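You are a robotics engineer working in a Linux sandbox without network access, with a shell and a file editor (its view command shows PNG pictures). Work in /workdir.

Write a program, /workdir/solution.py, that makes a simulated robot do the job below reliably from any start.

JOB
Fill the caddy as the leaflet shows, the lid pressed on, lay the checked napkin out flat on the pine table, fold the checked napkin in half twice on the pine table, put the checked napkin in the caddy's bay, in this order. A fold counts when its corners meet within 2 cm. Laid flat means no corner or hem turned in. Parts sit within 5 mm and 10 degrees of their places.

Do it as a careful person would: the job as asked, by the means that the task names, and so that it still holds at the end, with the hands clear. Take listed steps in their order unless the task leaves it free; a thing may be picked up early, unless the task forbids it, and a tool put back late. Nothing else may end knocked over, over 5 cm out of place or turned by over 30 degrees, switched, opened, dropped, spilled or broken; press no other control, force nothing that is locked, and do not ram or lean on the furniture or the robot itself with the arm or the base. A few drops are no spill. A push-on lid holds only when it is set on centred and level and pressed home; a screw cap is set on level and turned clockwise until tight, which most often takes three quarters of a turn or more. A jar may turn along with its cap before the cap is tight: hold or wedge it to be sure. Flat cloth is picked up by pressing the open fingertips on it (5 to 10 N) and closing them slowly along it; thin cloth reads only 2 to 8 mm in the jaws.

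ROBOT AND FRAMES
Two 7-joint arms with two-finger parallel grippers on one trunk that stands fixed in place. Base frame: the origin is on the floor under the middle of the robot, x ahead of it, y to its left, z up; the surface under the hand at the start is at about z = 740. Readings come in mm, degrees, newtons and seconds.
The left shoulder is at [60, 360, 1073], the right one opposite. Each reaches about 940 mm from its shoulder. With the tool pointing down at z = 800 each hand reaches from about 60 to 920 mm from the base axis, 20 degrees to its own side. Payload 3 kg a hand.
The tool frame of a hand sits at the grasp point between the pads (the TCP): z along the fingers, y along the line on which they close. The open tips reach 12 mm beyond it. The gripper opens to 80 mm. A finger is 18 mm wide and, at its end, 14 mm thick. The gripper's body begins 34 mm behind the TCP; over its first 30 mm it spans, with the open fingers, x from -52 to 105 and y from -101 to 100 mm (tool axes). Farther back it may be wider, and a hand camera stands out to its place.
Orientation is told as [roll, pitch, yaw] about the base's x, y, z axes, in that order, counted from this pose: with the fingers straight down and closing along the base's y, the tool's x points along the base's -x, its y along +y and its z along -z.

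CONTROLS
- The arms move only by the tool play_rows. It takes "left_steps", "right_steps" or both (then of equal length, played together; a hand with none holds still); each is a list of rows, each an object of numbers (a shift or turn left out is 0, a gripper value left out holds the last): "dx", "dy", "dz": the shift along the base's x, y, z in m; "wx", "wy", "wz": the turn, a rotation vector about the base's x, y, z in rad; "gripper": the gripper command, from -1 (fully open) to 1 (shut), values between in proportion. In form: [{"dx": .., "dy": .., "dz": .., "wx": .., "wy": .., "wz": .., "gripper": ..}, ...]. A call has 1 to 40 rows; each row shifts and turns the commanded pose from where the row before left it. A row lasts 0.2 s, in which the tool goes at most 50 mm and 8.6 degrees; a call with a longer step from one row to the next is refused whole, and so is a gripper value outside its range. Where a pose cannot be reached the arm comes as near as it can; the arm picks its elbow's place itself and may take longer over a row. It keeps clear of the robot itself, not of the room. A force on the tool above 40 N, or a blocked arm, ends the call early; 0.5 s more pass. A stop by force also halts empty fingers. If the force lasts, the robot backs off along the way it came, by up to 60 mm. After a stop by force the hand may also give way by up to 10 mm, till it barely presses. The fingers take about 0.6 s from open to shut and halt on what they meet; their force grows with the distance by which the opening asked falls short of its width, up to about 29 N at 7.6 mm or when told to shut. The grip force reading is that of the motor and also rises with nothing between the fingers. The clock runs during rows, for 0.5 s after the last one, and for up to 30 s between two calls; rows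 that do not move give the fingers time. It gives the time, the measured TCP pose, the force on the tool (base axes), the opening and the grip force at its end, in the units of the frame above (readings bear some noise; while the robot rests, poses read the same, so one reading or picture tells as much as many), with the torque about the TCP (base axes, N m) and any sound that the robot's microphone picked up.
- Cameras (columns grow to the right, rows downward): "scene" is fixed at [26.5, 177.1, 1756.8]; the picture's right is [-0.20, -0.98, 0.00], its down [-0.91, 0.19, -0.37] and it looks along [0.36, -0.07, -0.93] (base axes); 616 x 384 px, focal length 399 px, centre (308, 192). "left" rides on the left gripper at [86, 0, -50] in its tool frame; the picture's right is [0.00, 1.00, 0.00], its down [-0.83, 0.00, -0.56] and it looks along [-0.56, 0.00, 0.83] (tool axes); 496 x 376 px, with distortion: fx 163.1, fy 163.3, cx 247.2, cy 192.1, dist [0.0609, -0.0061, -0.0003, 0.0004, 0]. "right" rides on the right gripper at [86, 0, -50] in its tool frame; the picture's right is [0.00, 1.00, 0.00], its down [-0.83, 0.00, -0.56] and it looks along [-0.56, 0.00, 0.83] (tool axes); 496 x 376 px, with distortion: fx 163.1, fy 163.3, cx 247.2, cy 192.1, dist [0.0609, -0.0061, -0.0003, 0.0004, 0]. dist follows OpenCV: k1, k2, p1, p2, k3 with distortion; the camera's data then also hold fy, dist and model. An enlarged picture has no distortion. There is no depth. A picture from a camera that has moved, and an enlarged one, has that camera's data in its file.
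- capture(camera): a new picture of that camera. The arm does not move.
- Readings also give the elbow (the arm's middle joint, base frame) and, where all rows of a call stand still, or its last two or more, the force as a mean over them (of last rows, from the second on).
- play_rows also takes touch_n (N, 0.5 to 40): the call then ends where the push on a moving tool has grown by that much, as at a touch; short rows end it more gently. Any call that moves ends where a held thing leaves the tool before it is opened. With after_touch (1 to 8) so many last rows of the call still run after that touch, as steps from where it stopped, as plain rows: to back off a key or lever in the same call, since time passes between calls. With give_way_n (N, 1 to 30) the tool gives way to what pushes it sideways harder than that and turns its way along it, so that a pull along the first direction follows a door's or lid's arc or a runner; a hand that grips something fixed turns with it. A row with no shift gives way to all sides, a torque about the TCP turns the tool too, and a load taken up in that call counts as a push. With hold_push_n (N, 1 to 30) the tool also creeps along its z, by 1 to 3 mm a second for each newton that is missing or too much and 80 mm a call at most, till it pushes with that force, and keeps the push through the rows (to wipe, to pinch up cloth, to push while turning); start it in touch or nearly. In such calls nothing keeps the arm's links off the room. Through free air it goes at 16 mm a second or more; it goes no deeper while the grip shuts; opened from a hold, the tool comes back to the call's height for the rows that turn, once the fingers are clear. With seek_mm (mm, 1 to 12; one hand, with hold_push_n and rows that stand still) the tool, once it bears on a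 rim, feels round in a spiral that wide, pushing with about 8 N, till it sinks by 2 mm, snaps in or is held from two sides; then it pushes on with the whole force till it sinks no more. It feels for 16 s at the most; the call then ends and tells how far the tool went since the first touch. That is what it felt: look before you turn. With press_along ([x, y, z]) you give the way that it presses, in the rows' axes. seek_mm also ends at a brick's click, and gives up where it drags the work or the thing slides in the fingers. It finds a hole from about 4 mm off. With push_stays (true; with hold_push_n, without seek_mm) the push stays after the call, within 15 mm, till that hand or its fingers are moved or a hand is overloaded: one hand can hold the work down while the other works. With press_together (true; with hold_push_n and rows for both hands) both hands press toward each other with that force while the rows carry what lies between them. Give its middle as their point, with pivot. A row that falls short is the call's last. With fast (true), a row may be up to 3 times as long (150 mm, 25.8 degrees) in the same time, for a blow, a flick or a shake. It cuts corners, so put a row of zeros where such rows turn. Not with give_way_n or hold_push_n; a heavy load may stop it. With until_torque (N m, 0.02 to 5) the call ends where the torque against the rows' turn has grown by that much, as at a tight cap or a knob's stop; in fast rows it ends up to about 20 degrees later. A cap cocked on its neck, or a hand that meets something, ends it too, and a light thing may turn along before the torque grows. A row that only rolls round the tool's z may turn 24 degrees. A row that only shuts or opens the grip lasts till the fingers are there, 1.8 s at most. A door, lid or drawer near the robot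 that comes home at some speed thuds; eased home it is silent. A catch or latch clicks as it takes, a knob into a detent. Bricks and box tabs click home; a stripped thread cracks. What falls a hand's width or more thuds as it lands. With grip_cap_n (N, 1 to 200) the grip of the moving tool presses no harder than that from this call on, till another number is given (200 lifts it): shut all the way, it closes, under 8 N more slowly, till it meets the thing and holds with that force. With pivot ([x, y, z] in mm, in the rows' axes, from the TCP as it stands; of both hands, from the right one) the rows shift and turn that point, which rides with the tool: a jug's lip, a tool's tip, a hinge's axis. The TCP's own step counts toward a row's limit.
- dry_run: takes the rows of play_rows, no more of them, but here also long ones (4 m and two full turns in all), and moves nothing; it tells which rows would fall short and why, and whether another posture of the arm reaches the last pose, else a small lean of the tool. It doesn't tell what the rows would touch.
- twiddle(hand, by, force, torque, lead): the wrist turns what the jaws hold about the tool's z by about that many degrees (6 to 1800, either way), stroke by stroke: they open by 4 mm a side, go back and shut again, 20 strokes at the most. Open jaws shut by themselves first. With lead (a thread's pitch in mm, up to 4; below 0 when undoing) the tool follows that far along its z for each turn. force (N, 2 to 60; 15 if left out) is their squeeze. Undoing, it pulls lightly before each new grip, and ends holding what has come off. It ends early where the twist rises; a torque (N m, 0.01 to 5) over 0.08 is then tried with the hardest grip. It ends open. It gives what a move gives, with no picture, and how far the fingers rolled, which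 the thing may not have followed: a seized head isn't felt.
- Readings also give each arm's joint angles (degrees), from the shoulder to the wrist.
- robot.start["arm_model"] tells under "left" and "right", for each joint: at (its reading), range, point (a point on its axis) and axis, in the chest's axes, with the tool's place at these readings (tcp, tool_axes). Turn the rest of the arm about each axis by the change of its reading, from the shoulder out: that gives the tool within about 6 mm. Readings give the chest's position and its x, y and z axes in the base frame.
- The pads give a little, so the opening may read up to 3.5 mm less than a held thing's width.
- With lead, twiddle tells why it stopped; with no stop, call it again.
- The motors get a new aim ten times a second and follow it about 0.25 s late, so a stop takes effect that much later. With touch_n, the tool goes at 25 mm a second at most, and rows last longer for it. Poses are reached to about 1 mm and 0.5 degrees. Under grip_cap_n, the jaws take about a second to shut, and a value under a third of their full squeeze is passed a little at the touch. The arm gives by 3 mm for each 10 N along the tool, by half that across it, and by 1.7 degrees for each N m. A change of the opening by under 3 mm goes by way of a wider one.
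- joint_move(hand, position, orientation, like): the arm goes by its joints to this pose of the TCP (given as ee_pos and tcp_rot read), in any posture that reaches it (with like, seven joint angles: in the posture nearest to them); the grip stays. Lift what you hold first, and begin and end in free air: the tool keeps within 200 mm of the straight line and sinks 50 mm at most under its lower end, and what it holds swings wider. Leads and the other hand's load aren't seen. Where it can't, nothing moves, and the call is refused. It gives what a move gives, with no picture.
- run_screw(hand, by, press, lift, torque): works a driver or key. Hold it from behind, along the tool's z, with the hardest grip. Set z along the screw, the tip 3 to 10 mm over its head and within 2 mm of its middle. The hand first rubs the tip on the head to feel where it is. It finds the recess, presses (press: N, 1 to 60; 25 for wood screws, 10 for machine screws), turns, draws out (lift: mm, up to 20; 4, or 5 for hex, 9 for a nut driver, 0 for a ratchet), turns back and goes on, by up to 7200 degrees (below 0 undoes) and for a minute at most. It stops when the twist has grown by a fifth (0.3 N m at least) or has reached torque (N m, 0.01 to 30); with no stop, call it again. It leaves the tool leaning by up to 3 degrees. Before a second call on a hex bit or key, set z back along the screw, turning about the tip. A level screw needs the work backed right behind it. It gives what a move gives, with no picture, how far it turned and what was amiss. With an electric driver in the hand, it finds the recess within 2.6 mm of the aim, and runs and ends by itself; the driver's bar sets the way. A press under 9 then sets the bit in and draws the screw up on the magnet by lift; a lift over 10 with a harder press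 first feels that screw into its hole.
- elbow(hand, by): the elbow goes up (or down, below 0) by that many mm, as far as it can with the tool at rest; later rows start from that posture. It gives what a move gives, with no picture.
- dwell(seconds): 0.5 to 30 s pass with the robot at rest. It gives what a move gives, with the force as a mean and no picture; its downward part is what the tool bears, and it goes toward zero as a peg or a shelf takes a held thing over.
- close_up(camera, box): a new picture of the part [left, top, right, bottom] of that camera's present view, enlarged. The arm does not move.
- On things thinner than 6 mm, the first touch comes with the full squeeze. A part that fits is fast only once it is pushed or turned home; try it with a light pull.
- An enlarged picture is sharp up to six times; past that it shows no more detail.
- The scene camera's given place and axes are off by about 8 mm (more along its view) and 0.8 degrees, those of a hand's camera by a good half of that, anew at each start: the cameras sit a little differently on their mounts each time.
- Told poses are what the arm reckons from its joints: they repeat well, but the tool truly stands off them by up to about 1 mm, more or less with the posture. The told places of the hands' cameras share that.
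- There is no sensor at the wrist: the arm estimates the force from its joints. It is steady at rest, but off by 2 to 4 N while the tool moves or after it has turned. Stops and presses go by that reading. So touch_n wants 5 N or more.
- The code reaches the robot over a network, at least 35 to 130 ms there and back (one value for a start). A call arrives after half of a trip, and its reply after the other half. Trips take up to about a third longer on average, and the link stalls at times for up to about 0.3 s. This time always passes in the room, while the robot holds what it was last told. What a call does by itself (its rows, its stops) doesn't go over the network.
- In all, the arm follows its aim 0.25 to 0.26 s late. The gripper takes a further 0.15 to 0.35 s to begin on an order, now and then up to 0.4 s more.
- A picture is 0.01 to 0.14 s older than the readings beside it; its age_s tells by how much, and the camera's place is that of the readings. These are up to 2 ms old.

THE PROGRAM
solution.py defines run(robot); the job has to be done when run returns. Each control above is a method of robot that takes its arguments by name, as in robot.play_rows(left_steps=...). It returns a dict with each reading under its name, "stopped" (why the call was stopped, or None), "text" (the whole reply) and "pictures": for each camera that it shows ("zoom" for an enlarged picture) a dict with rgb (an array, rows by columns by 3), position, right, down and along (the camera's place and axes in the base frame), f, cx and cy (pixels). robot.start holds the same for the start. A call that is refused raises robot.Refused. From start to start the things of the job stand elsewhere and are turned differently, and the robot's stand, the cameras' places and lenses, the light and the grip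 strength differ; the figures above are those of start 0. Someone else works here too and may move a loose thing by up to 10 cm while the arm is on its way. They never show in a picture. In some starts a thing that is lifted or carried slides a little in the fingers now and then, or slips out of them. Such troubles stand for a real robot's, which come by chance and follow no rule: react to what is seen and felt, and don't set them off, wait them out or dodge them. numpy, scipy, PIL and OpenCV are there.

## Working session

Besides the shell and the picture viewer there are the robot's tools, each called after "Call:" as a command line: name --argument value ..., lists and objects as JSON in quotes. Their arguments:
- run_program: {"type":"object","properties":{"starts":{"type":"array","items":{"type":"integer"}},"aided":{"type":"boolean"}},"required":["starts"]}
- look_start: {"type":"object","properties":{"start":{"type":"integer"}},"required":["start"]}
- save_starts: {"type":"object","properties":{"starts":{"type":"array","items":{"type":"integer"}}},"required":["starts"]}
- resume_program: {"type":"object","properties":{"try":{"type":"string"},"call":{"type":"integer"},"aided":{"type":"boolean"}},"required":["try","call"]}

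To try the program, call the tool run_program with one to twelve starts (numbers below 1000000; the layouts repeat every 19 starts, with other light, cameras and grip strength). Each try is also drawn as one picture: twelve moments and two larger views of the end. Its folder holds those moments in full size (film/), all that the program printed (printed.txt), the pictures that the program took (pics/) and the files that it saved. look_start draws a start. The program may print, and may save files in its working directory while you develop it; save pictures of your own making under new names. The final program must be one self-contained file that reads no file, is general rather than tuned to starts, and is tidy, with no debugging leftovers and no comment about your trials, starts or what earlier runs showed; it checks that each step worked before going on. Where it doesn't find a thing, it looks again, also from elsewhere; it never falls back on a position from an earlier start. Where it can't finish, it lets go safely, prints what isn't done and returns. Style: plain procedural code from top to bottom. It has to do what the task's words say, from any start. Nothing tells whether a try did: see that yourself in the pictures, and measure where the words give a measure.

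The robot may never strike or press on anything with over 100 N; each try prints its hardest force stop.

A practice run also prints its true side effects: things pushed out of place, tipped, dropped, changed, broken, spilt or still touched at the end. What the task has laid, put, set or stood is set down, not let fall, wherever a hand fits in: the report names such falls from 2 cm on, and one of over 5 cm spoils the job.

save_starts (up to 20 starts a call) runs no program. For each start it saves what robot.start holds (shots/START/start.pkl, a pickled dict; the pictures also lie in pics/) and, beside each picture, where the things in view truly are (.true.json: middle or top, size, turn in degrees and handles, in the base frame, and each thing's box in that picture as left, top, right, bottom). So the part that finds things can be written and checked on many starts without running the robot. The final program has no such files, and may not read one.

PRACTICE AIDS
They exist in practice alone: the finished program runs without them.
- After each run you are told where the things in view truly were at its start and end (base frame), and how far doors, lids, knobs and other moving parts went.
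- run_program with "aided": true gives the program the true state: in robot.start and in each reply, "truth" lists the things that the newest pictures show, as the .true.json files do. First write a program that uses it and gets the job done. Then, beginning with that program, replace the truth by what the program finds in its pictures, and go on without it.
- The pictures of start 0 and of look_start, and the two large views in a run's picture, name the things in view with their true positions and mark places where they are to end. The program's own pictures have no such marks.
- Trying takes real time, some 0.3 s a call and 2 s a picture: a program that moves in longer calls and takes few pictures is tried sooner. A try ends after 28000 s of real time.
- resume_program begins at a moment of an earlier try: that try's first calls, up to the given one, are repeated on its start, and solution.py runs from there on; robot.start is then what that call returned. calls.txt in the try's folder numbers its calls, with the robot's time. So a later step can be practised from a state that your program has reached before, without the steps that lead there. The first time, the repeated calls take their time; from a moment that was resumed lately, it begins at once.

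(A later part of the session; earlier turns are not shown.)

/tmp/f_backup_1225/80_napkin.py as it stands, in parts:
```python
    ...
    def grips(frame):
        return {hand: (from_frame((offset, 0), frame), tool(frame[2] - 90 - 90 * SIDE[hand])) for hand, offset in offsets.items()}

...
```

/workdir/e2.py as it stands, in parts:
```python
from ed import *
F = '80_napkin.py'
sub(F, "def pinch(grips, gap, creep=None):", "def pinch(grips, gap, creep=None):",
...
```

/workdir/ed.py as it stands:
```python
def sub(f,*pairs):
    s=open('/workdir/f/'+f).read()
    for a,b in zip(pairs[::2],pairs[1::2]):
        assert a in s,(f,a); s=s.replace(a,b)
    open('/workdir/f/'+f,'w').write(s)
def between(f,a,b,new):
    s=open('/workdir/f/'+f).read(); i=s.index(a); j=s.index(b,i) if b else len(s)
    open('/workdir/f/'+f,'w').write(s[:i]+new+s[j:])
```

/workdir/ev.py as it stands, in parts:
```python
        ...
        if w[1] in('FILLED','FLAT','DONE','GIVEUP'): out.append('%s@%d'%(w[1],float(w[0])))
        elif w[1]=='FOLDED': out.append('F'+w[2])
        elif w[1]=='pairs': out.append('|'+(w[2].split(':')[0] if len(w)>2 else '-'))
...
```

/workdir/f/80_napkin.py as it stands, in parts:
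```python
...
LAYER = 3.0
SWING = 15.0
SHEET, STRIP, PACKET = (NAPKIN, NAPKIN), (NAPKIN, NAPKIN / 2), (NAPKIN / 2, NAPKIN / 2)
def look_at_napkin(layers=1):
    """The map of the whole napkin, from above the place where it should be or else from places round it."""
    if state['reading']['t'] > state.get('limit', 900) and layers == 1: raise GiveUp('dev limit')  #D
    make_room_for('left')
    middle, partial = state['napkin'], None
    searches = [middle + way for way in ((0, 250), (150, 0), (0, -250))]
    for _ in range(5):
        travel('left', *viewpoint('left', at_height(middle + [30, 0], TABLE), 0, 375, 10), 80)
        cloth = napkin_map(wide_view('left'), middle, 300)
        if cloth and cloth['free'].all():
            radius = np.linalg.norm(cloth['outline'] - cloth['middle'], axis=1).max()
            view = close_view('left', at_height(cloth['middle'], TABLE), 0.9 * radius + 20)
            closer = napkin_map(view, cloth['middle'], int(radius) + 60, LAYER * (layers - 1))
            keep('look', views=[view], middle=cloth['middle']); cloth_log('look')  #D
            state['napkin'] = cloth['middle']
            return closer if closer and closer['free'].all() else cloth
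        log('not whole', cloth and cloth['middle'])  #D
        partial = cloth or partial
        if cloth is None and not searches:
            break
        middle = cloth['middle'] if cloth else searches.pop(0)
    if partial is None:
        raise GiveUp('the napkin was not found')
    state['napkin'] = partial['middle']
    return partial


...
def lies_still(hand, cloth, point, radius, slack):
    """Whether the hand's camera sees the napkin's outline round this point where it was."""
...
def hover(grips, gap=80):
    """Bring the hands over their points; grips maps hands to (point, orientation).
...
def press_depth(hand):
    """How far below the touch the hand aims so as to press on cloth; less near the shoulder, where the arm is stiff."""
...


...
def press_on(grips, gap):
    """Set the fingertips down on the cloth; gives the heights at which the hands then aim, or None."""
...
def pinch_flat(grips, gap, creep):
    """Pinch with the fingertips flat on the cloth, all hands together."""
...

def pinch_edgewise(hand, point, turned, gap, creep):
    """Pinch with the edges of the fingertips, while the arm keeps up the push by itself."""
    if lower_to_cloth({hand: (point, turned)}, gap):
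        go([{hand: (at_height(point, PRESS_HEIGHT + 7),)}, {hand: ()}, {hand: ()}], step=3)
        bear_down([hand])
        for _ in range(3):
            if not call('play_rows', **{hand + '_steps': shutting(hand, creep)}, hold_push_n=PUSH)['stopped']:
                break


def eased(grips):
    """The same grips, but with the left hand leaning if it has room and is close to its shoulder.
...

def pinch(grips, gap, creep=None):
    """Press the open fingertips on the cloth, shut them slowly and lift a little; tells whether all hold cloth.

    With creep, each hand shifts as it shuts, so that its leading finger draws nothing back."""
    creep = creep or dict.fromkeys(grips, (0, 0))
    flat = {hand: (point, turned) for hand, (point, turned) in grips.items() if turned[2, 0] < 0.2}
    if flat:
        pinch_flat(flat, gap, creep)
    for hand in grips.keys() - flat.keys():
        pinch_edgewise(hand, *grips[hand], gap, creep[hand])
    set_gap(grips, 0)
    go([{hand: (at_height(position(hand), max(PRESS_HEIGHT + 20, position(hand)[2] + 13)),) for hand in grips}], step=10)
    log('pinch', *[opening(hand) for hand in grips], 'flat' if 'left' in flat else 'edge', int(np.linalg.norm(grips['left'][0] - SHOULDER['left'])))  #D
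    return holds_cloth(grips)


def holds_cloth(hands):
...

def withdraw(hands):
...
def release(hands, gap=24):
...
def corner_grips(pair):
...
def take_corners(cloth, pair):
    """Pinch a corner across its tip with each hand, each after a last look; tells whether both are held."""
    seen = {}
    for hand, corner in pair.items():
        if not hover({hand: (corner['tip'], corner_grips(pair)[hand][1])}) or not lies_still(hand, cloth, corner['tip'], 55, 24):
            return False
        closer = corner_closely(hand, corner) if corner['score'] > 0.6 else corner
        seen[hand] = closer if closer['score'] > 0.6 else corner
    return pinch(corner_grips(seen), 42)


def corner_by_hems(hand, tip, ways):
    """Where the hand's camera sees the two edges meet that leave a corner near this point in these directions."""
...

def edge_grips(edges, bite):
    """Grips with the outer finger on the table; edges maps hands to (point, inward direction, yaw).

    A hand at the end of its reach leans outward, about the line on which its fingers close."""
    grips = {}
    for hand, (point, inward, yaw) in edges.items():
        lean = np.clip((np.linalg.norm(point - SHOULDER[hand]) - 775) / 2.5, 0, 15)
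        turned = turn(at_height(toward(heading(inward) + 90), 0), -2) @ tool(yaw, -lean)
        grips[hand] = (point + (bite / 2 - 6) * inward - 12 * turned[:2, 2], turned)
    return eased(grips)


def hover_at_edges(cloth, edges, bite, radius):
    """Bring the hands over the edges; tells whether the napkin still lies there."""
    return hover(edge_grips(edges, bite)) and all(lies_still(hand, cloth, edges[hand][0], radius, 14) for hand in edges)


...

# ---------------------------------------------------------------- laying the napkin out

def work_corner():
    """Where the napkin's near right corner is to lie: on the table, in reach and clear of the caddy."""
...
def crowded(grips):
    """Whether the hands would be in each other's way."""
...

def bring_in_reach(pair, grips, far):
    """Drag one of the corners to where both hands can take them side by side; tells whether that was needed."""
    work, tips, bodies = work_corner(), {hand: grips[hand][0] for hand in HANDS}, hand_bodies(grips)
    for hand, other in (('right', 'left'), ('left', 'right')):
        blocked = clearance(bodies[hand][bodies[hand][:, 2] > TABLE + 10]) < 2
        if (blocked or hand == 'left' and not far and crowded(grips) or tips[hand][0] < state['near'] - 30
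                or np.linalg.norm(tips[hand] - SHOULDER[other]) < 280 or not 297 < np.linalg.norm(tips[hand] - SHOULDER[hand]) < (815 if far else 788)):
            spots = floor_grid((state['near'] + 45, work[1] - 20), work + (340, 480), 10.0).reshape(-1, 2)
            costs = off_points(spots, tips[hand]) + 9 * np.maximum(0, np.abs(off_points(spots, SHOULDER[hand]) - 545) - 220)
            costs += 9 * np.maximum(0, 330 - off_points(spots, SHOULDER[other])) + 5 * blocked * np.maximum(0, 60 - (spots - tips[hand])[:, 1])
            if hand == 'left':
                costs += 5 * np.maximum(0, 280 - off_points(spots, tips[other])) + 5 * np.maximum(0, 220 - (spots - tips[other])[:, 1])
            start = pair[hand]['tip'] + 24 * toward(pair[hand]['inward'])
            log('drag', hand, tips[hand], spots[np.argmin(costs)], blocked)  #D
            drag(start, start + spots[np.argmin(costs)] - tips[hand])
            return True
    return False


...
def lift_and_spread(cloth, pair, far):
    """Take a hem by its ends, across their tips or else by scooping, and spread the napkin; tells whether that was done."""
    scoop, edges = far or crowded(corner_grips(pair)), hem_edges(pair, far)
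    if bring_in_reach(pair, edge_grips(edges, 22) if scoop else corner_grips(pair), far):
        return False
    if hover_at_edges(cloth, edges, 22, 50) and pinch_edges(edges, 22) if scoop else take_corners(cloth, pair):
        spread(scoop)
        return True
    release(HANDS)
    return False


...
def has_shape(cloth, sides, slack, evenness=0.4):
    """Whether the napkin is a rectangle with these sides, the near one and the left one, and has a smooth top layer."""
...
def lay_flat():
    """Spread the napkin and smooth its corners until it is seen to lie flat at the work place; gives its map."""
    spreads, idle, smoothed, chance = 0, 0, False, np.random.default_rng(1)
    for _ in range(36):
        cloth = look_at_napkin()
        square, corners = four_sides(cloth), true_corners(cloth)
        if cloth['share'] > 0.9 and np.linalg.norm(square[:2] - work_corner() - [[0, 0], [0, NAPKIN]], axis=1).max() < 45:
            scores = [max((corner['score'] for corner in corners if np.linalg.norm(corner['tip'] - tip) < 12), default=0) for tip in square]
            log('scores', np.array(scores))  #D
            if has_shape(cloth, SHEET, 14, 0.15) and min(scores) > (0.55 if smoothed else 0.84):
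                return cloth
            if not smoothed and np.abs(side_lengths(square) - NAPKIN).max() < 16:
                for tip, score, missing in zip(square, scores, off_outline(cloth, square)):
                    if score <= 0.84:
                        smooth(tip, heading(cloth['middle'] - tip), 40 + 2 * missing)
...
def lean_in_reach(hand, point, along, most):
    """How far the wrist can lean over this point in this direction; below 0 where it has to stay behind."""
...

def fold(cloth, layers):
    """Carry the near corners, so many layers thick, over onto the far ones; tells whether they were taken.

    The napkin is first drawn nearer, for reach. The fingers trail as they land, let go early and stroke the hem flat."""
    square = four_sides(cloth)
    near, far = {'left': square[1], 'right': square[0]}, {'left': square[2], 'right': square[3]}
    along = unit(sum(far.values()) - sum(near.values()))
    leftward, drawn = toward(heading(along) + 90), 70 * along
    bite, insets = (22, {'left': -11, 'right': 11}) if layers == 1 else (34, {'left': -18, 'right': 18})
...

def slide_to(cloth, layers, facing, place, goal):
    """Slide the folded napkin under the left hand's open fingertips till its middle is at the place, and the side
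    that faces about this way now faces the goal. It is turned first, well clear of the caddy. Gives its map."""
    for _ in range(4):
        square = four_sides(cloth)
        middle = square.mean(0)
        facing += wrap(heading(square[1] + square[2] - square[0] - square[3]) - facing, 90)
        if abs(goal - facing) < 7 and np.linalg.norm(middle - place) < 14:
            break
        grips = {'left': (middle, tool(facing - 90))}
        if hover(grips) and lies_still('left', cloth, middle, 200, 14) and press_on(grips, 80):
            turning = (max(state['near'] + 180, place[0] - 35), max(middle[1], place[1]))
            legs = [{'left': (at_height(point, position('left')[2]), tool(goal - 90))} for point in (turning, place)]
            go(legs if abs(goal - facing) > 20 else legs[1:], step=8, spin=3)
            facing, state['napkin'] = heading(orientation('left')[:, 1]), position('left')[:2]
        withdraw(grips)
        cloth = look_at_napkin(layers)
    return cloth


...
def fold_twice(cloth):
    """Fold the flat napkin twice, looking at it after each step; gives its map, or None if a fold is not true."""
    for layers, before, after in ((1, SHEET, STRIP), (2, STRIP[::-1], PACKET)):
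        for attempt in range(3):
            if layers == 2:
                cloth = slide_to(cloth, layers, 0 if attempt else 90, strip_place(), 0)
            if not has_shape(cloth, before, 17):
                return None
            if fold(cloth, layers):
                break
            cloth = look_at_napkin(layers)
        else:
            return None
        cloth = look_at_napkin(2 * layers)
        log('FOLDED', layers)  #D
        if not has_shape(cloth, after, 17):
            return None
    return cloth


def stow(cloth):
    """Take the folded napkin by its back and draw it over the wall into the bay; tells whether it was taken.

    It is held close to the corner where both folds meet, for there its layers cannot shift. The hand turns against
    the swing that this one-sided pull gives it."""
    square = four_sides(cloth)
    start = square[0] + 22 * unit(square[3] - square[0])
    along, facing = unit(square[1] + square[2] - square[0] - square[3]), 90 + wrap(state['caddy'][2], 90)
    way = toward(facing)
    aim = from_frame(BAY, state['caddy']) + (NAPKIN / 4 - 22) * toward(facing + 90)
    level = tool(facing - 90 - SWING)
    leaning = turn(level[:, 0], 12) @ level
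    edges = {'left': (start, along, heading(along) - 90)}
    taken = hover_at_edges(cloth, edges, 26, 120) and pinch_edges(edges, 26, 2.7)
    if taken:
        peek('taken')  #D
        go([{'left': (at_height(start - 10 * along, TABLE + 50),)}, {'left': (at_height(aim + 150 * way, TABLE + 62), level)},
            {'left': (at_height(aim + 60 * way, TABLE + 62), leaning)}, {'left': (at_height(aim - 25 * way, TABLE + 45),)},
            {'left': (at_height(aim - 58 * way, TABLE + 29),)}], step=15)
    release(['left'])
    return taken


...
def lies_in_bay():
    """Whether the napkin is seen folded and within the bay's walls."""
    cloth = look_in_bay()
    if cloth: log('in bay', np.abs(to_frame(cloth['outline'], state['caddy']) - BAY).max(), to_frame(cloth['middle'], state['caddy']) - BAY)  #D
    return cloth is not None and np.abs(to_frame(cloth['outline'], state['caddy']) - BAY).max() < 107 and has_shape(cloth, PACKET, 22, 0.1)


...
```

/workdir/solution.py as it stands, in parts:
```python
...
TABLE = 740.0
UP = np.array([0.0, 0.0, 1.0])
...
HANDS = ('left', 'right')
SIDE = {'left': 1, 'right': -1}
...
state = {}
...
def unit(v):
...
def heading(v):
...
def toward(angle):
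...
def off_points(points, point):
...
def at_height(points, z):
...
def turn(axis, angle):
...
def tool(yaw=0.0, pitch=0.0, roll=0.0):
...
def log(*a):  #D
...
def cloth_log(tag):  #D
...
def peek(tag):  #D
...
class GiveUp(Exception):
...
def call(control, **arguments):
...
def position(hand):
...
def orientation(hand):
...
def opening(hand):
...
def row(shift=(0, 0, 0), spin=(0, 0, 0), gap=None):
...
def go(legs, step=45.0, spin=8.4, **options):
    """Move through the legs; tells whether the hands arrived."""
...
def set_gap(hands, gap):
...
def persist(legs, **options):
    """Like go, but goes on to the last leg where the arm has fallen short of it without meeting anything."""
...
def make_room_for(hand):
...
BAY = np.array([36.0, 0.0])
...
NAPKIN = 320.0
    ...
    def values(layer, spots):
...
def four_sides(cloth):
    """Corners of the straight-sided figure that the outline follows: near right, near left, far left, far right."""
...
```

```bash
cd /workdir; grep -h "bite2" x*.py src/*.py runs/02[0-9]*/solution.py | sort -u | cut -c1-260; for d in runs/02[0-9]* runs/03* runs/04[0-7]*; do [ -f $d/log.txt ] && grep -q "bite2" $d/log.txt && echo "$d $(grep -h -o "'bite2': [0-9]*" $d/log.txt | head -1) $(grep -E ' pinch ' $d/log.txt | tail -2 | tr -s ' ' | tr '\n' ';') $(grep TRUE $d/log.txt | tail -1 | cut -c1-100)"; done; python3 - <<'E'
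import glob,re
for d in sorted(glob.glob('/workdir/runs/04[67]*')):
    print(d[14:],[l.split()[2:] for l in open(d+'/log.txt') if ' pinch ' in l][-3:])
E
```

```text
    V.update(unpinch=L % 2, deep=[14, 14, 14, 20][L % 4], toe=[0, 2][L // 2 % 2], bite2=[26, 32][L // 4 % 2])
    V.update(zip(('toe', 'bite2', 'creep', 'depth'), [(1, 26, 1, 751), (1, 40, 1, 750), (2.5, 40, .5, 749.5), (1, 30, 0, 751), (2, 18, 1, 749.5), (0, 34, 1, 748)][k]))
    V.update(zip(('toe', 'bite2', 'creep', 'depth'), [(2, 26, 1, 750), (4, 26, 1, 750), (2, 40, 1, 750), (4, 36, .5, 749.5), (2, 18, 1, 749.5), (7, 26, 1, 751)][k]))
    bite = 22 if layers == 1 else V['bite2']
runs/020_start57 'bite2': 26  55.6 pinch [2.1, 1.8];  136.9 TRUE look [[645,517,741],[654,195,741],[335,188,753],[330,495,752]] 0.95 753.0
runs/020_start58 'bite2': 26  149.4 pinch [2.0, 2.0]; 182.4 pinch [2.0, 2.0];  193.7 TRUE look [[690,406,750],[697,89,741],[687,91,756],[677,414,743]] 0.48 756.0
runs/020_start59 'bite2': 26  130.1 pinch [1.7, 1.7]; 167.8 pinch [2.0];  183.0 TRUE look [[456,329,752],[385,513,741],[516,354,751],[618,309,741]] 0.36 782.0
runs/020_start60 'bite2': 26  183.7 pinch [1.9]; 221.9 pinch [3.0, 3.0];  197.1 TRUE look [[588,287,747],[413,433,756],[550,268,753],[503,140,744]] 0.46 771.0
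runs/020_start61 'bite2': 32  53.9 pinch [1.9, 1.9]; 109.0 pinch [0.0, 0.0];  157.4 TRUE look [[693,425,741],[682,112,741],[405,107,757],[375,431,741]] 0.92 765.0
runs/020_start63 'bite2': 32  183.5 pinch [1.7, 2.0]; 215.4 pinch [2.3, 2.0];  225.2 TRUE look [[686,392,742],[693,68,746],[717,73,751],[702,392,741]] 0.51 758.0
runs/020_start66 'bite2': 26  59.4 pinch [0.0, 1.7];  133.3 TRUE look [[508,154,741],[552,86,753],[422,5,743],[381,313,741]] 0.41 790.0
runs/020_start68 'bite2': 26  248.7 pinch [1.8, 0.0]; 289.1 pinch [1.4, 0.0];  301.5 TRUE look [[651,407,741],[662,82,741],[374,72,741],[358,389,748]] 0.93 750.0
runs/020_start69 'bite2': 32  182.5 pinch [2.3, 2.3]; 226.6 pinch [2.0];  208.9 TRUE look [[604,328,741],[386,482,757],[469,244,744],[494,177,741]] 0.47 770.0
runs/020_start70 'bite2': 32  171.1 pinch [0.0, 2.0]; 206.1 pinch [0.0, 2.0];  216.9 TRUE look [[622,523,741],[580,214,741],[288,232,741],[305,544,745]] 0.93 753.0
runs/020_start71 'bite2': 32  81.5 pinch [2.2, 1.5]; 146.0 pinch [2.2, 1.7];  167.5 TRUE look [[611,232,741],[369,65,750],[529,318,741],[439,479,741]] 0.57 765.0
runs/020_start72 'bite2': 32  94.5 pinch [2.0, 2.4]; 155.7 pinch [2.0];  190.6 TRUE look [[577,361,741],[421,523,749],[605,410,746],[531,231,741]] 0.41 770.0
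runs/021_start58 'bite2': 26  194.8 pinch [1.8, 2.0]; 256.7 pinch [3.6];  266.6 TRUE bay [[618,-24,750],[511,-193,753],[590,-25,750],[615,-23,750]] 0.25 767.0
runs/022_start58 'bite2': 26  201.8 pinch [0.0, 1.6];  213.1 TRUE look [[641,74,748],[341,70,741],[344,74,754],[643,78,746]] 0.48 762.0
runs/023_start58 'bite2': 26  196.8 pinch [2.4, 1.4];  212.8 TRUE look [[639,71,745],[504,189,755],[649,79,741],[639,73,745]] 0.26 770.0
runs/024_start58 'bite2': 40  196.2 pinch [2.4, 2.8];  215.7 TRUE look [[636,68,746],[617,68,758],[646,87,742],[639,72,745]] 0.25 761.0
runs/025_start58 'bite2': 36  200.2 pinch [2.4, 2.8];  215.7 TRUE look [[626,64,747],[624,71,759],[651,90,741],[625,64,748]] 0.26 760.0
046_start58 [['1.6', '2.0'], ['1.8', '2.8']]
047_start58 [['1.6', '2.0'], ['1.8', '1.8'], ['3.4']]
```

```bash
cd /workdir; for d in runs/048* runs/062* runs/065*; do grep -A8 -E " pinch ([5-9]|1[0-9])\.| pinch [0-9.]* ([5-9]|1[0-9])\." $d/log.txt | grep -E "pinch|^ *[0-9.]+ [0-9.]+ [0-9.]+$|half" | cut -c1-40 | tr -s ' ' | tr '\n' ';' | sed "s|^|${d:5} |;s|$|\n|" | cut -c1-230; done; python3 pk.py 065_start120@-4: 065_start134@-5:-1 065_start139@-4: 065_start123@-4:
```

```text
048_start78  740.9 pinch 2.3 7.6; 743.5 2.3 7.4;
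048_start81  613.6 pinch 5.9;
048_start83  826.9 pinch 1.6 10.0; 828.8 1.6 10.0; 971.2 pinch 7.2;
048_start85  596.6 pinch 9.6 2.1; 598.3 9.4 2.1;
048_start89  681.4 pinch 2.1 8.5; 683.2 2.1 8.7;
048_start94  831.8 pinch 2.6 8.9; 833.6 2.6 8.9;
062_start103  882.1 pinch 8.2 2.1; 889.0 half 130.75 True;
062_start109  850.2 pinch 10.0 5.2; 856.4 half 154.2 True;
062_start110  874.0 pinch 2.6 10.3; 882.9 half 133.35 True;
062_start111  366.6 pinch 1.9 7.7; 372.4 half 155.15 True; 647.6 pinch 8.6 1.9; 653.1 half 157.05 True;
065_start120  224.8 pinch 8.2 2.3 flat 303; 226.6 8.6 2.3;
065_start123  283.8 pinch 2.3 7.1 flat 301; 285.6 2.3 7.1;
065_start124  235.3 pinch 6.5 1.8 flat 650; 239.9 half 135 False;
065_start130  246.1 pinch 8.6 2.5 flat 300; 247.8 8.8 2.5;
065_start134  210.9 pinch 2.5 6.5 flat 298; 212.8 2.5 6.5;
065_start139  286.5 pinch 7.4 2.2 flat 299; 288.3 7.4 2.2;
[4, 4, 4, 4]
```

View /workdir/v/a.png

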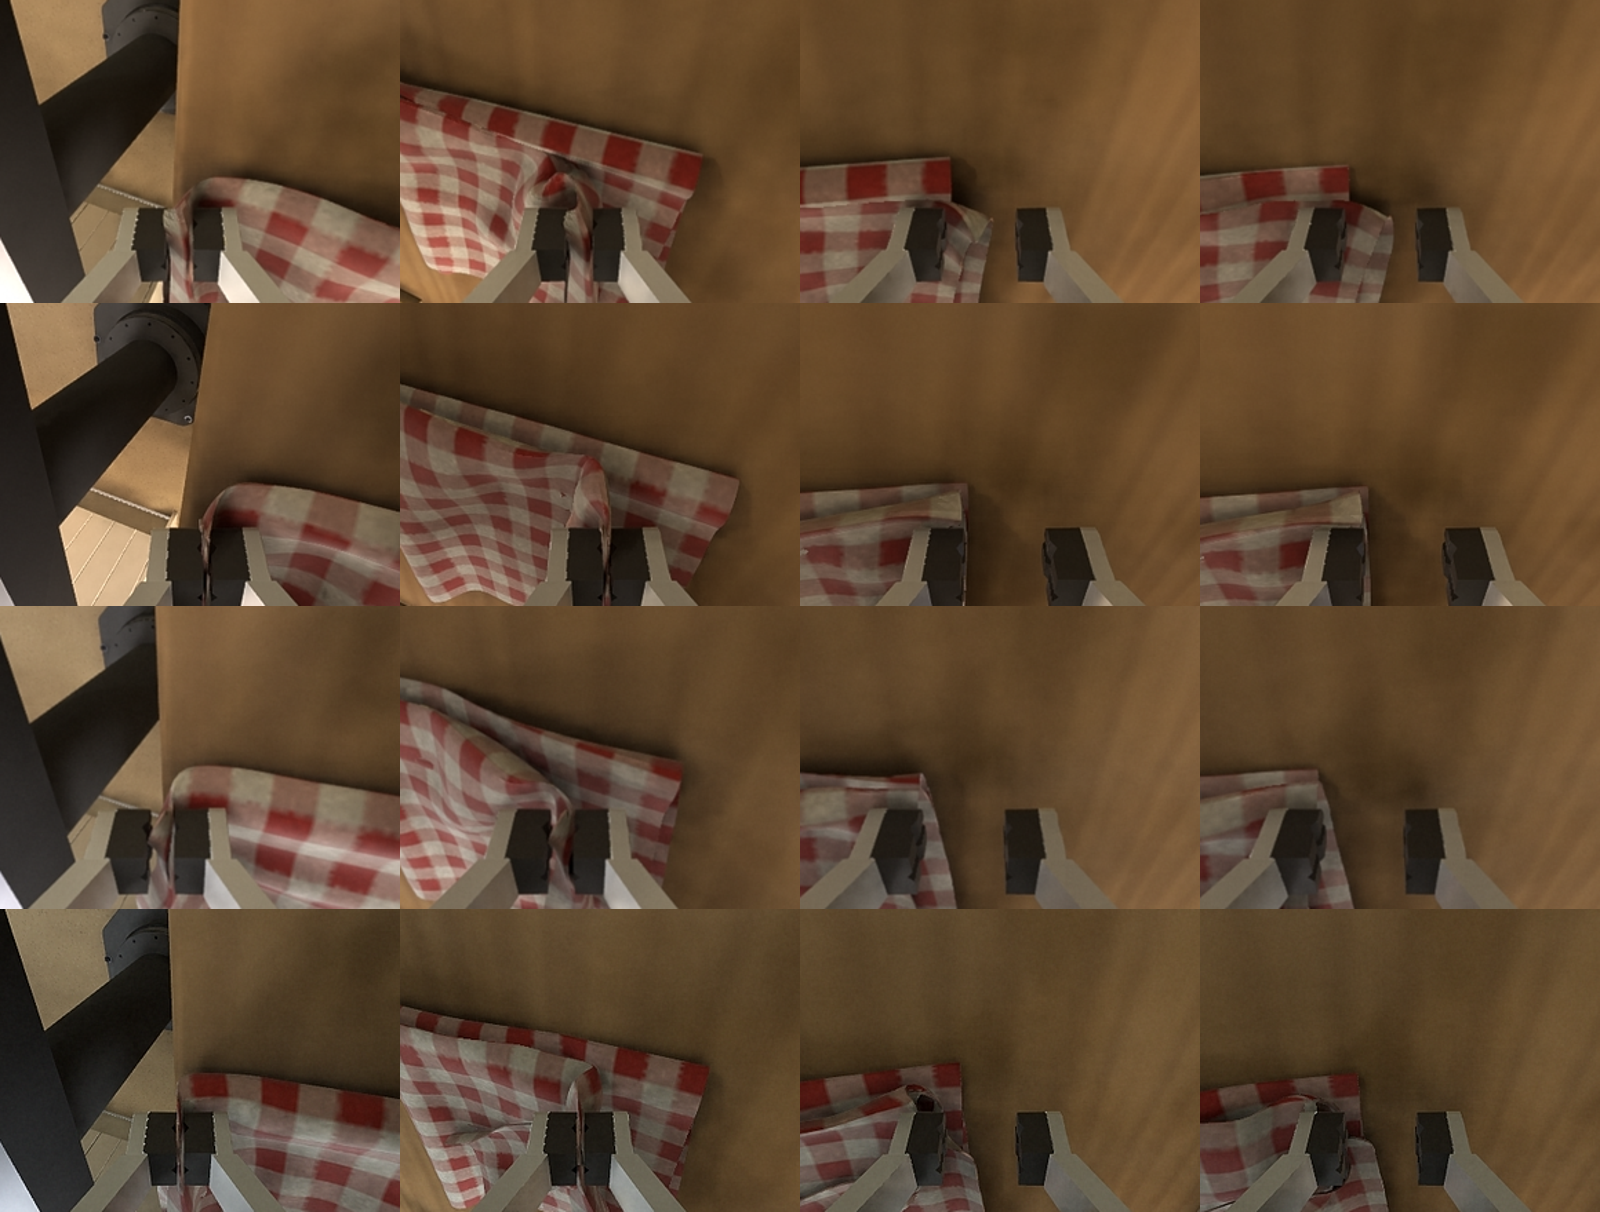

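```bash
cd /workdir; cp -r f /tmp/f_backup_2100; cat ed.py; python3 - <<'E'
from ed import *
F='80_napkin.py'
between(F,'def pinch_edgewise','def pinch_edgewise','''def pinch_in_turn(grips, gap, creep):
    """Pinch with the fingertips flat on the cloth, in short steps and one hand after the other, so that nothing skews."""
    aims = press_on(grips, gap)
    for hand in grips if aims else ():
        aim = at_height(position(hand), aims[hand])
        for width in np.linspace(gap, 0, int(gap // 7) + 1)[1:]:
            for _ in range(3):
                target = at_height(grips[hand][0] + creep[hand] * (gap - width) / 4, aim[2])
                if not call('play_rows', **{hand + '_steps': [row(target - aim), row(gap=width)]})['stopped']:
                    aim = target
                    break
                call('play_rows', **{hand + '_steps': [row(-0.6 * press_depth(hand) * UP)]})
                aim = position(hand)
        if not holds_cloth([hand]):
            break


''') if 0 else None
sub(F,'def pinch_edgewise(','''def pinch_in_turn(grips, gap, creep):
    """Pinch with the fingertips flat on the cloth, in short steps and one hand after the other, so that nothing skews."""
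    aims = press_on(grips, gap)
    for hand in grips if aims else ():
        aim = at_height(position(hand), aims[hand])
        for width in np.linspace(gap, 0, int(gap // 7) + 1)[1:]:
            for _ in range(3):
                target = at_height(grips[hand][0] + creep[hand] * (gap - width) / 4, aim[2])
                if not call('play_rows', **{hand + '_steps': [row(target - aim), row(gap=width)]})['stopped']:
                    aim = target
                    break
                call('play_rows', **{hand + '_steps': [row(-0.6 * press_depth(hand) * UP)]})
                aim = position(hand)
        if not holds_cloth([hand]):
            break


def pinch_edgewise(''',
'''def pinch(grips, gap, creep=None):''','''def pinch(grips, gap, creep=None, method=pinch_flat):''',
'''        pinch_flat(flat, gap, creep)
    for hand in grips.keys() - flat.keys():
        pinch_edgewise(hand, *grips[hand], gap, creep[hand])
    set_gap(grips, 0)
''','''        method(flat, gap, creep)
    for hand in grips.keys() - flat.keys():
        pinch_edgewise(hand, *grips[hand], gap, creep[hand])
    set_gap([hand for hand in grips if opening(hand) < 16] or grips, 0)
''',
'''    seen = {}
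    for hand, corner in pair.items():
        if not hover({hand: (corner['tip'], corner_grips(pair)[hand][1])}) or not lies_still(hand, cloth, corner['tip'], 55, 24):
            return False
''','''    seen = {}
    for hand, corner in pair.items():
        if not lies_still(hand, cloth, corner['tip'], 55, 24):
            return False
''',
'''        grips[hand] = (point + (bite / 2 - 6) * inward - 12 * turned[:2, 2], turned)
    return eased(grips)
''','''        grips[hand] = (point + (bite / 2 - 6) * inward - 12 * turned[:2, 2], turned)
    return eased(grips) if ease else grips
''',
'def edge_grips(edges, bite):','def edge_grips(edges, bite, ease=True):')
between(F,'def hover_at_edges','# ---------------------------------------------------------------- laying','''def edges_lie_still(cloth, edges, radius):
    return all(lies_still(hand, cloth, edges[hand][0], radius, 14) for hand in edges)


def pinch_edges(edges, bite, pace=1.9, ease=True, method=pinch_flat):
    return pinch(edge_grips(edges, bite, ease), bite + 12, {hand: pace * edges[hand][1] for hand in edges}, method)


''')
sub(F,'def bring_in_reach(pair, grips, far):','def bring_in_reach(pair, grips, far, cramped=False):',
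"if (blocked or hand == 'left' and not far and crowded(grips) or","if (blocked or hand == 'left' and (cramped or not far and crowded(grips)) or",
'''            log('drag', hand''','''            make_room_for('left')
            log('drag', hand''',
'''    if bring_in_reach(pair, edge_grips(edges, 22) if scoop else corner_grips(pair), far):
        return False
    if hover_at_edges(cloth, edges, 22, 50) and pinch_edges(edges, 22) if scoop else take_corners(cloth, pair):
''','''    grips = edge_grips(edges, 22) if scoop else corner_grips(pair)
    if bring_in_reach(pair, grips, far) or not hover(grips) and bring_in_reach(pair, grips, far, cramped=True):
        return False
    if edges_lie_still(cloth, edges, 50) and pinch_edges(edges, 22) if scoop else take_corners(cloth, pair):
''',
'''        if cloth['share'] > 0.9 and np.linalg.norm(square[:2] - work_corner() - [[0, 0], [0, NAPKIN]], axis=1).max() < 45:''',
'''        if cloth['share'] > 0.9 and (off_points(square[:2], work_corner() + [[0, 0], [0, NAPKIN]]) < (70, 45)).all():''',
'''    taken = hover_at_edges(cloth, edges, 26, 120) and pinch_edges(edges, 26, 2.7)''',
'''    taken = hover(edge_grips(edges, 26)) and edges_lie_still(cloth, edges, 120) and pinch_edges(edges, 26, 2.7)''',
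'SWING = 15.0','SWING = 20.0',
"(NAPKIN / 4 - 22) * toward(facing + 90)","(NAPKIN / 4 - 28) * toward(facing + 90) - 4 * way",
"- BAY).max() < 107 and","- BAY).max() < 111 and")
between(F,'def fold(cloth','def slide_to','''def trailing(hand, tips, along, height, most_lean):
    """The pose with the fingertips at this point, closing in this direction, and the wrist ahead of them if it can be."""
    turned = turn(at_height(toward(heading(along) + 90), 0), lean_in_reach(hand, tips, along, most_lean)) @ tool(heading(along) - 90 * SIDE[hand])
    return at_height(tips - 12 * turned[:2, 2], TABLE + height), turned


def corners_by_hand(cloth):
    """The near and the far corner on each hand's side, and the direction from near to far."""
    square = four_sides(cloth)
    return {'left': square[1], 'right': square[0]}, {'left': square[2], 'right': square[3]}, unit(square[2:].sum(0) - square[:2].sum(0))


def fold(cloth, layers, ease):
    """Carry the near corners, so many layers thick, over onto the far ones; tells whether they were taken.

    The napkin is first drawn nearer, for reach. The fingers trail as they land, let go early and stroke the hem flat.
    The first fold is aimed a little to the left, which leaves the lower hem free for the fingers in the second."""
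    near, far, along = corners_by_hand(cloth)
    leftward, drawn = toward(heading(along) + 90), 70 * along
    bite, insets, bias = (22, {'left': -11, 'right': 11}, 3 * along + 3 * leftward) if layers == 1 else (34, {'left': -18, 'right': 14}, 0)

    def edges():
        return {hand: (near[hand] + insets[hand] * leftward, along, heading(along) - 90 * SIDE[hand]) for hand in HANDS}

    def leg(share, height, most_lean=20, beyond=0):
        return {hand: trailing(hand, starts[hand] + share * (ends[hand] - starts[hand]) + beyond * along, along, height, most_lean) for hand in HANDS}

    taken = hover(edge_grips(edges(), bite, ease)) and edges_lie_still(cloth, edges(), 50)
    if taken:
        near = {hand: corner_by_hems(hand, near[hand], np.array([along, -SIDE[hand] * leftward])) for hand in HANDS}
    if not taken or not pinch_edges(edges(), bite, 2.0, ease, pinch_in_turn):
        release(HANDS, 30)
        return False
    starts = {hand: near[hand] + insets[hand] * leftward + bite * along - drawn for hand in HANDS}
    starts['left'] += 22 * orientation('left')[2, 0] * leftward
    ends = {hand: starts[hand] + (NAPKIN - 2 * bite) * along for hand in HANDS}
    persist([leg(0, 28)], step=12)
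    peek('drawn')  #D
    persist([leg(0.1, 64), leg(0.4, 122), leg(0.65, 115), leg(0.87, 78)], step=20)
    far = {hand: corner_by_hems(hand, far[hand] - 0.9 * drawn, np.array([-along, -SIDE[hand] * leftward])) for hand in HANDS}
    cloth_log('aimed')  #D
    aside = np.mean([(far[hand] - near[hand]) @ leftward for hand in HANDS[layers - 1:]])
    ends = {hand: starts[hand] + ((far[hand] - starts[hand]) @ along - bite) * along + aside * leftward + bias for hand in HANDS}
    persist([leg(1, 38)], step=15)
    peek('landed')  #D
    set_gap(HANDS, 24)
    go([leg(1, 28, 8, 25), leg(1, 22 + layers, -8, bite + 30)], step=12)
    withdraw(HANDS)
    state['napkin'] = sum(far.values()) / 2 - NAPKIN / 4 * along
    return True


def stroke_hem(cloth, layers):
    """Stroke the shut fingertips of both hands out over the far hem, just above the cloth, to turn it down."""
    _, far, along = corners_by_hand(cloth)
    leftward = toward(heading(along) + 90)

    def leg(beyond, height):
        poses = {hand: trailing(hand, far[hand] - 14 * SIDE[hand] * leftward + beyond * along, along, height, 0) for hand in HANDS}
        return {hand: (place + 12 * abs(turned[2, 1]) * UP, turned) for hand, (place, turned) in poses.items()}

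    if hover({hand: (place[:2], turned) for hand, (place, turned) in leg(-70, 0).items()}, 0):
        go([leg(-70, 30), leg(-65, 13 + 2 * layers), leg(30, 13 + 2 * layers)], step=10)
    withdraw(HANDS)


''')
sub(F,'''            if fold(cloth, layers):''','''            if fold(cloth, layers, attempt > 0):''',
'''        log('FOLDED', layers)  #D
''','''        log('FOLDED', layers)  #D
        if not has_shape(cloth, after, 11, 0.6):
            stroke_hem(cloth, 2 * layers)
            cloth = look_at_napkin(2 * layers)
            log('STROKED')  #D
''',"state.get('limit', 900)","state.get('limit', 760)")
E
./mk.sh; grep -n "hover_at_edges" solution.py; sed -n '/^def stow/,/^def look_in_bay/p' solution.py
```

```text
def sub(f,*pairs):
    s=open('/workdir/f/'+f).read()
    for a,b in zip(pairs[::2],pairs[1::2]):
        assert a in s,(f,a); s=s.replace(a,b)
    open('/workdir/f/'+f,'w').write(s)
def between(f,a,b,new):
    s=open('/workdir/f/'+f).read(); i=s.index(a); j=s.index(b,i) if b else len(s)
    open('/workdir/f/'+f,'w').write(s[:i]+new+s[j:])
1896 solution.py
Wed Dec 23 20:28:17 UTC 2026
def stow(cloth):
    """Take the folded napkin by its back and draw it over the wall into the bay; tells whether it was taken.

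    It is held close to the corner where both folds meet, for there its layers cannot shift. The hand turns against
    the swing that this one-sided pull gives it."""
    square = four_sides(cloth)
    start = square[0] + 22 * unit(square[3] - square[0])
    along, facing = unit(square[1] + square[2] - square[0] - square[3]), 90 + wrap(state['caddy'][2], 90)
    way = toward(facing)
    aim = from_frame(BAY, state['caddy']) + (NAPKIN / 4 - 28) * toward(facing + 90) - 4 * way
    level = tool(facing - 90 - SWING)
    leaning = turn(level[:, 0], 12) @ level
    edges = {'left': (start, along, heading(along) - 90)}
    taken = hover(edge_grips(edges, 26)) and edges_lie_still(cloth, edges, 120) and pinch_edges(edges, 26, 2.7)
    if taken:
        peek('taken')  #D
        go([{'left': (at_height(start - 10 * along, TABLE + 50),)}, {'left': (at_height(aim + 150 * way, TABLE + 62), level)},
            {'left': (at_height(aim + 60 * way, TABLE + 62), leaning)}, {'left': (at_height(aim - 25 * way, TABLE + 45),)},
            {'left': (at_height(aim - 58 * way, TABLE + 29),)}], step=15)
    release(['left'])
    return taken


def look_in_bay():
```

```bash
cd /workdir; cat > chk.py <<'E'
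import ast,builtins,symtable,re
src=open('solution.py').read(); top=symtable.symtable(src,'s','exec'); defined={s.get_name() for s in top.get_symbols() if s.is_assigned() or s.is_imported() or s.is_namespace()}|set(dir(builtins))
def walk(t):
    for s in t.get_symbols():
        if s.is_global() and s.is_referenced() and s.get_name() not in defined: print('undefined',t.get_name(),s.get_name())
        if t.get_type()=='function' and s.is_local() and not s.is_referenced() and s.get_name()[0] not in '_.' and not any(s.get_name() in c.get_frees() for c in t.get_children() if c.get_type()=='function'): print('unused local',t.get_name(),s.get_name())
    for c in t.get_children(): walk(c)
walk(top)
for n in defined-set(dir(builtins)):
    if len(re.findall(r'\b'+n+r'\b',src))<2: print('unused',n)
tree=ast.parse(src); F={f.name:f for f in tree.body if isinstance(f,ast.FunctionDef)}
for c in ast.walk(tree):
    if isinstance(c,ast.Call) and isinstance(c.func,ast.Name) and c.func.id in F and not any(isinstance(a,ast.Starred) for a in c.args):
        a=F[c.func.id].args; n=len(c.args)+len([k for k in c.keywords if k.arg in [x.arg for x in a.args]])
        if n<len(a.args)-len(a.defaults) or len(c.args)>len(a.args) and not a.vararg: print('args',c.func.id,c.lineno)
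print('longest line',max(map(len,src.split('\n'))))
E
python3 chk.py; sed -i "s/elif w\[1\]=='FOLDED'/elif w[1]=='STROKED': out.append('stroked')\n        elif w[1]=='FOLDED'/" ev.py
```

```text
unused local go first
unused local set_gap gap
unused local spot_caddy dark
unused local misfits mounts
unused local part_candidates high
unused local part_candidates tops
unused local part_candidates spots
unused local peaks z
unused local spot_parts views
unused local spot_parts grid
unused local is_part views
unused local is_part axis
unused local is_part sunk
unused local hand_points gap
unused local cloth_under points
unused local hands_for name
unused local carry_height name
unused local carry_height way
unused local clear_round middle
unused local weave_evenness steps
unused local lower_to_cloth grips
unused local lower_to_cloth gap
unused local lower_to_cloth height
unused local shutting creep
unused local pinch_flat creep
unused local pinch_flat widest
unused local pinch_edges pace
unused local both x
unused local both z
unused local both half
unused local both tilt
unused local fold drawn
unused local fold bias
unused local fold aside
unused local leg share
unused local leg height
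unused local leg most_lean
unused local leg beyond
unused local leg beyond
unused local leg height
unused time
longest line 349
```

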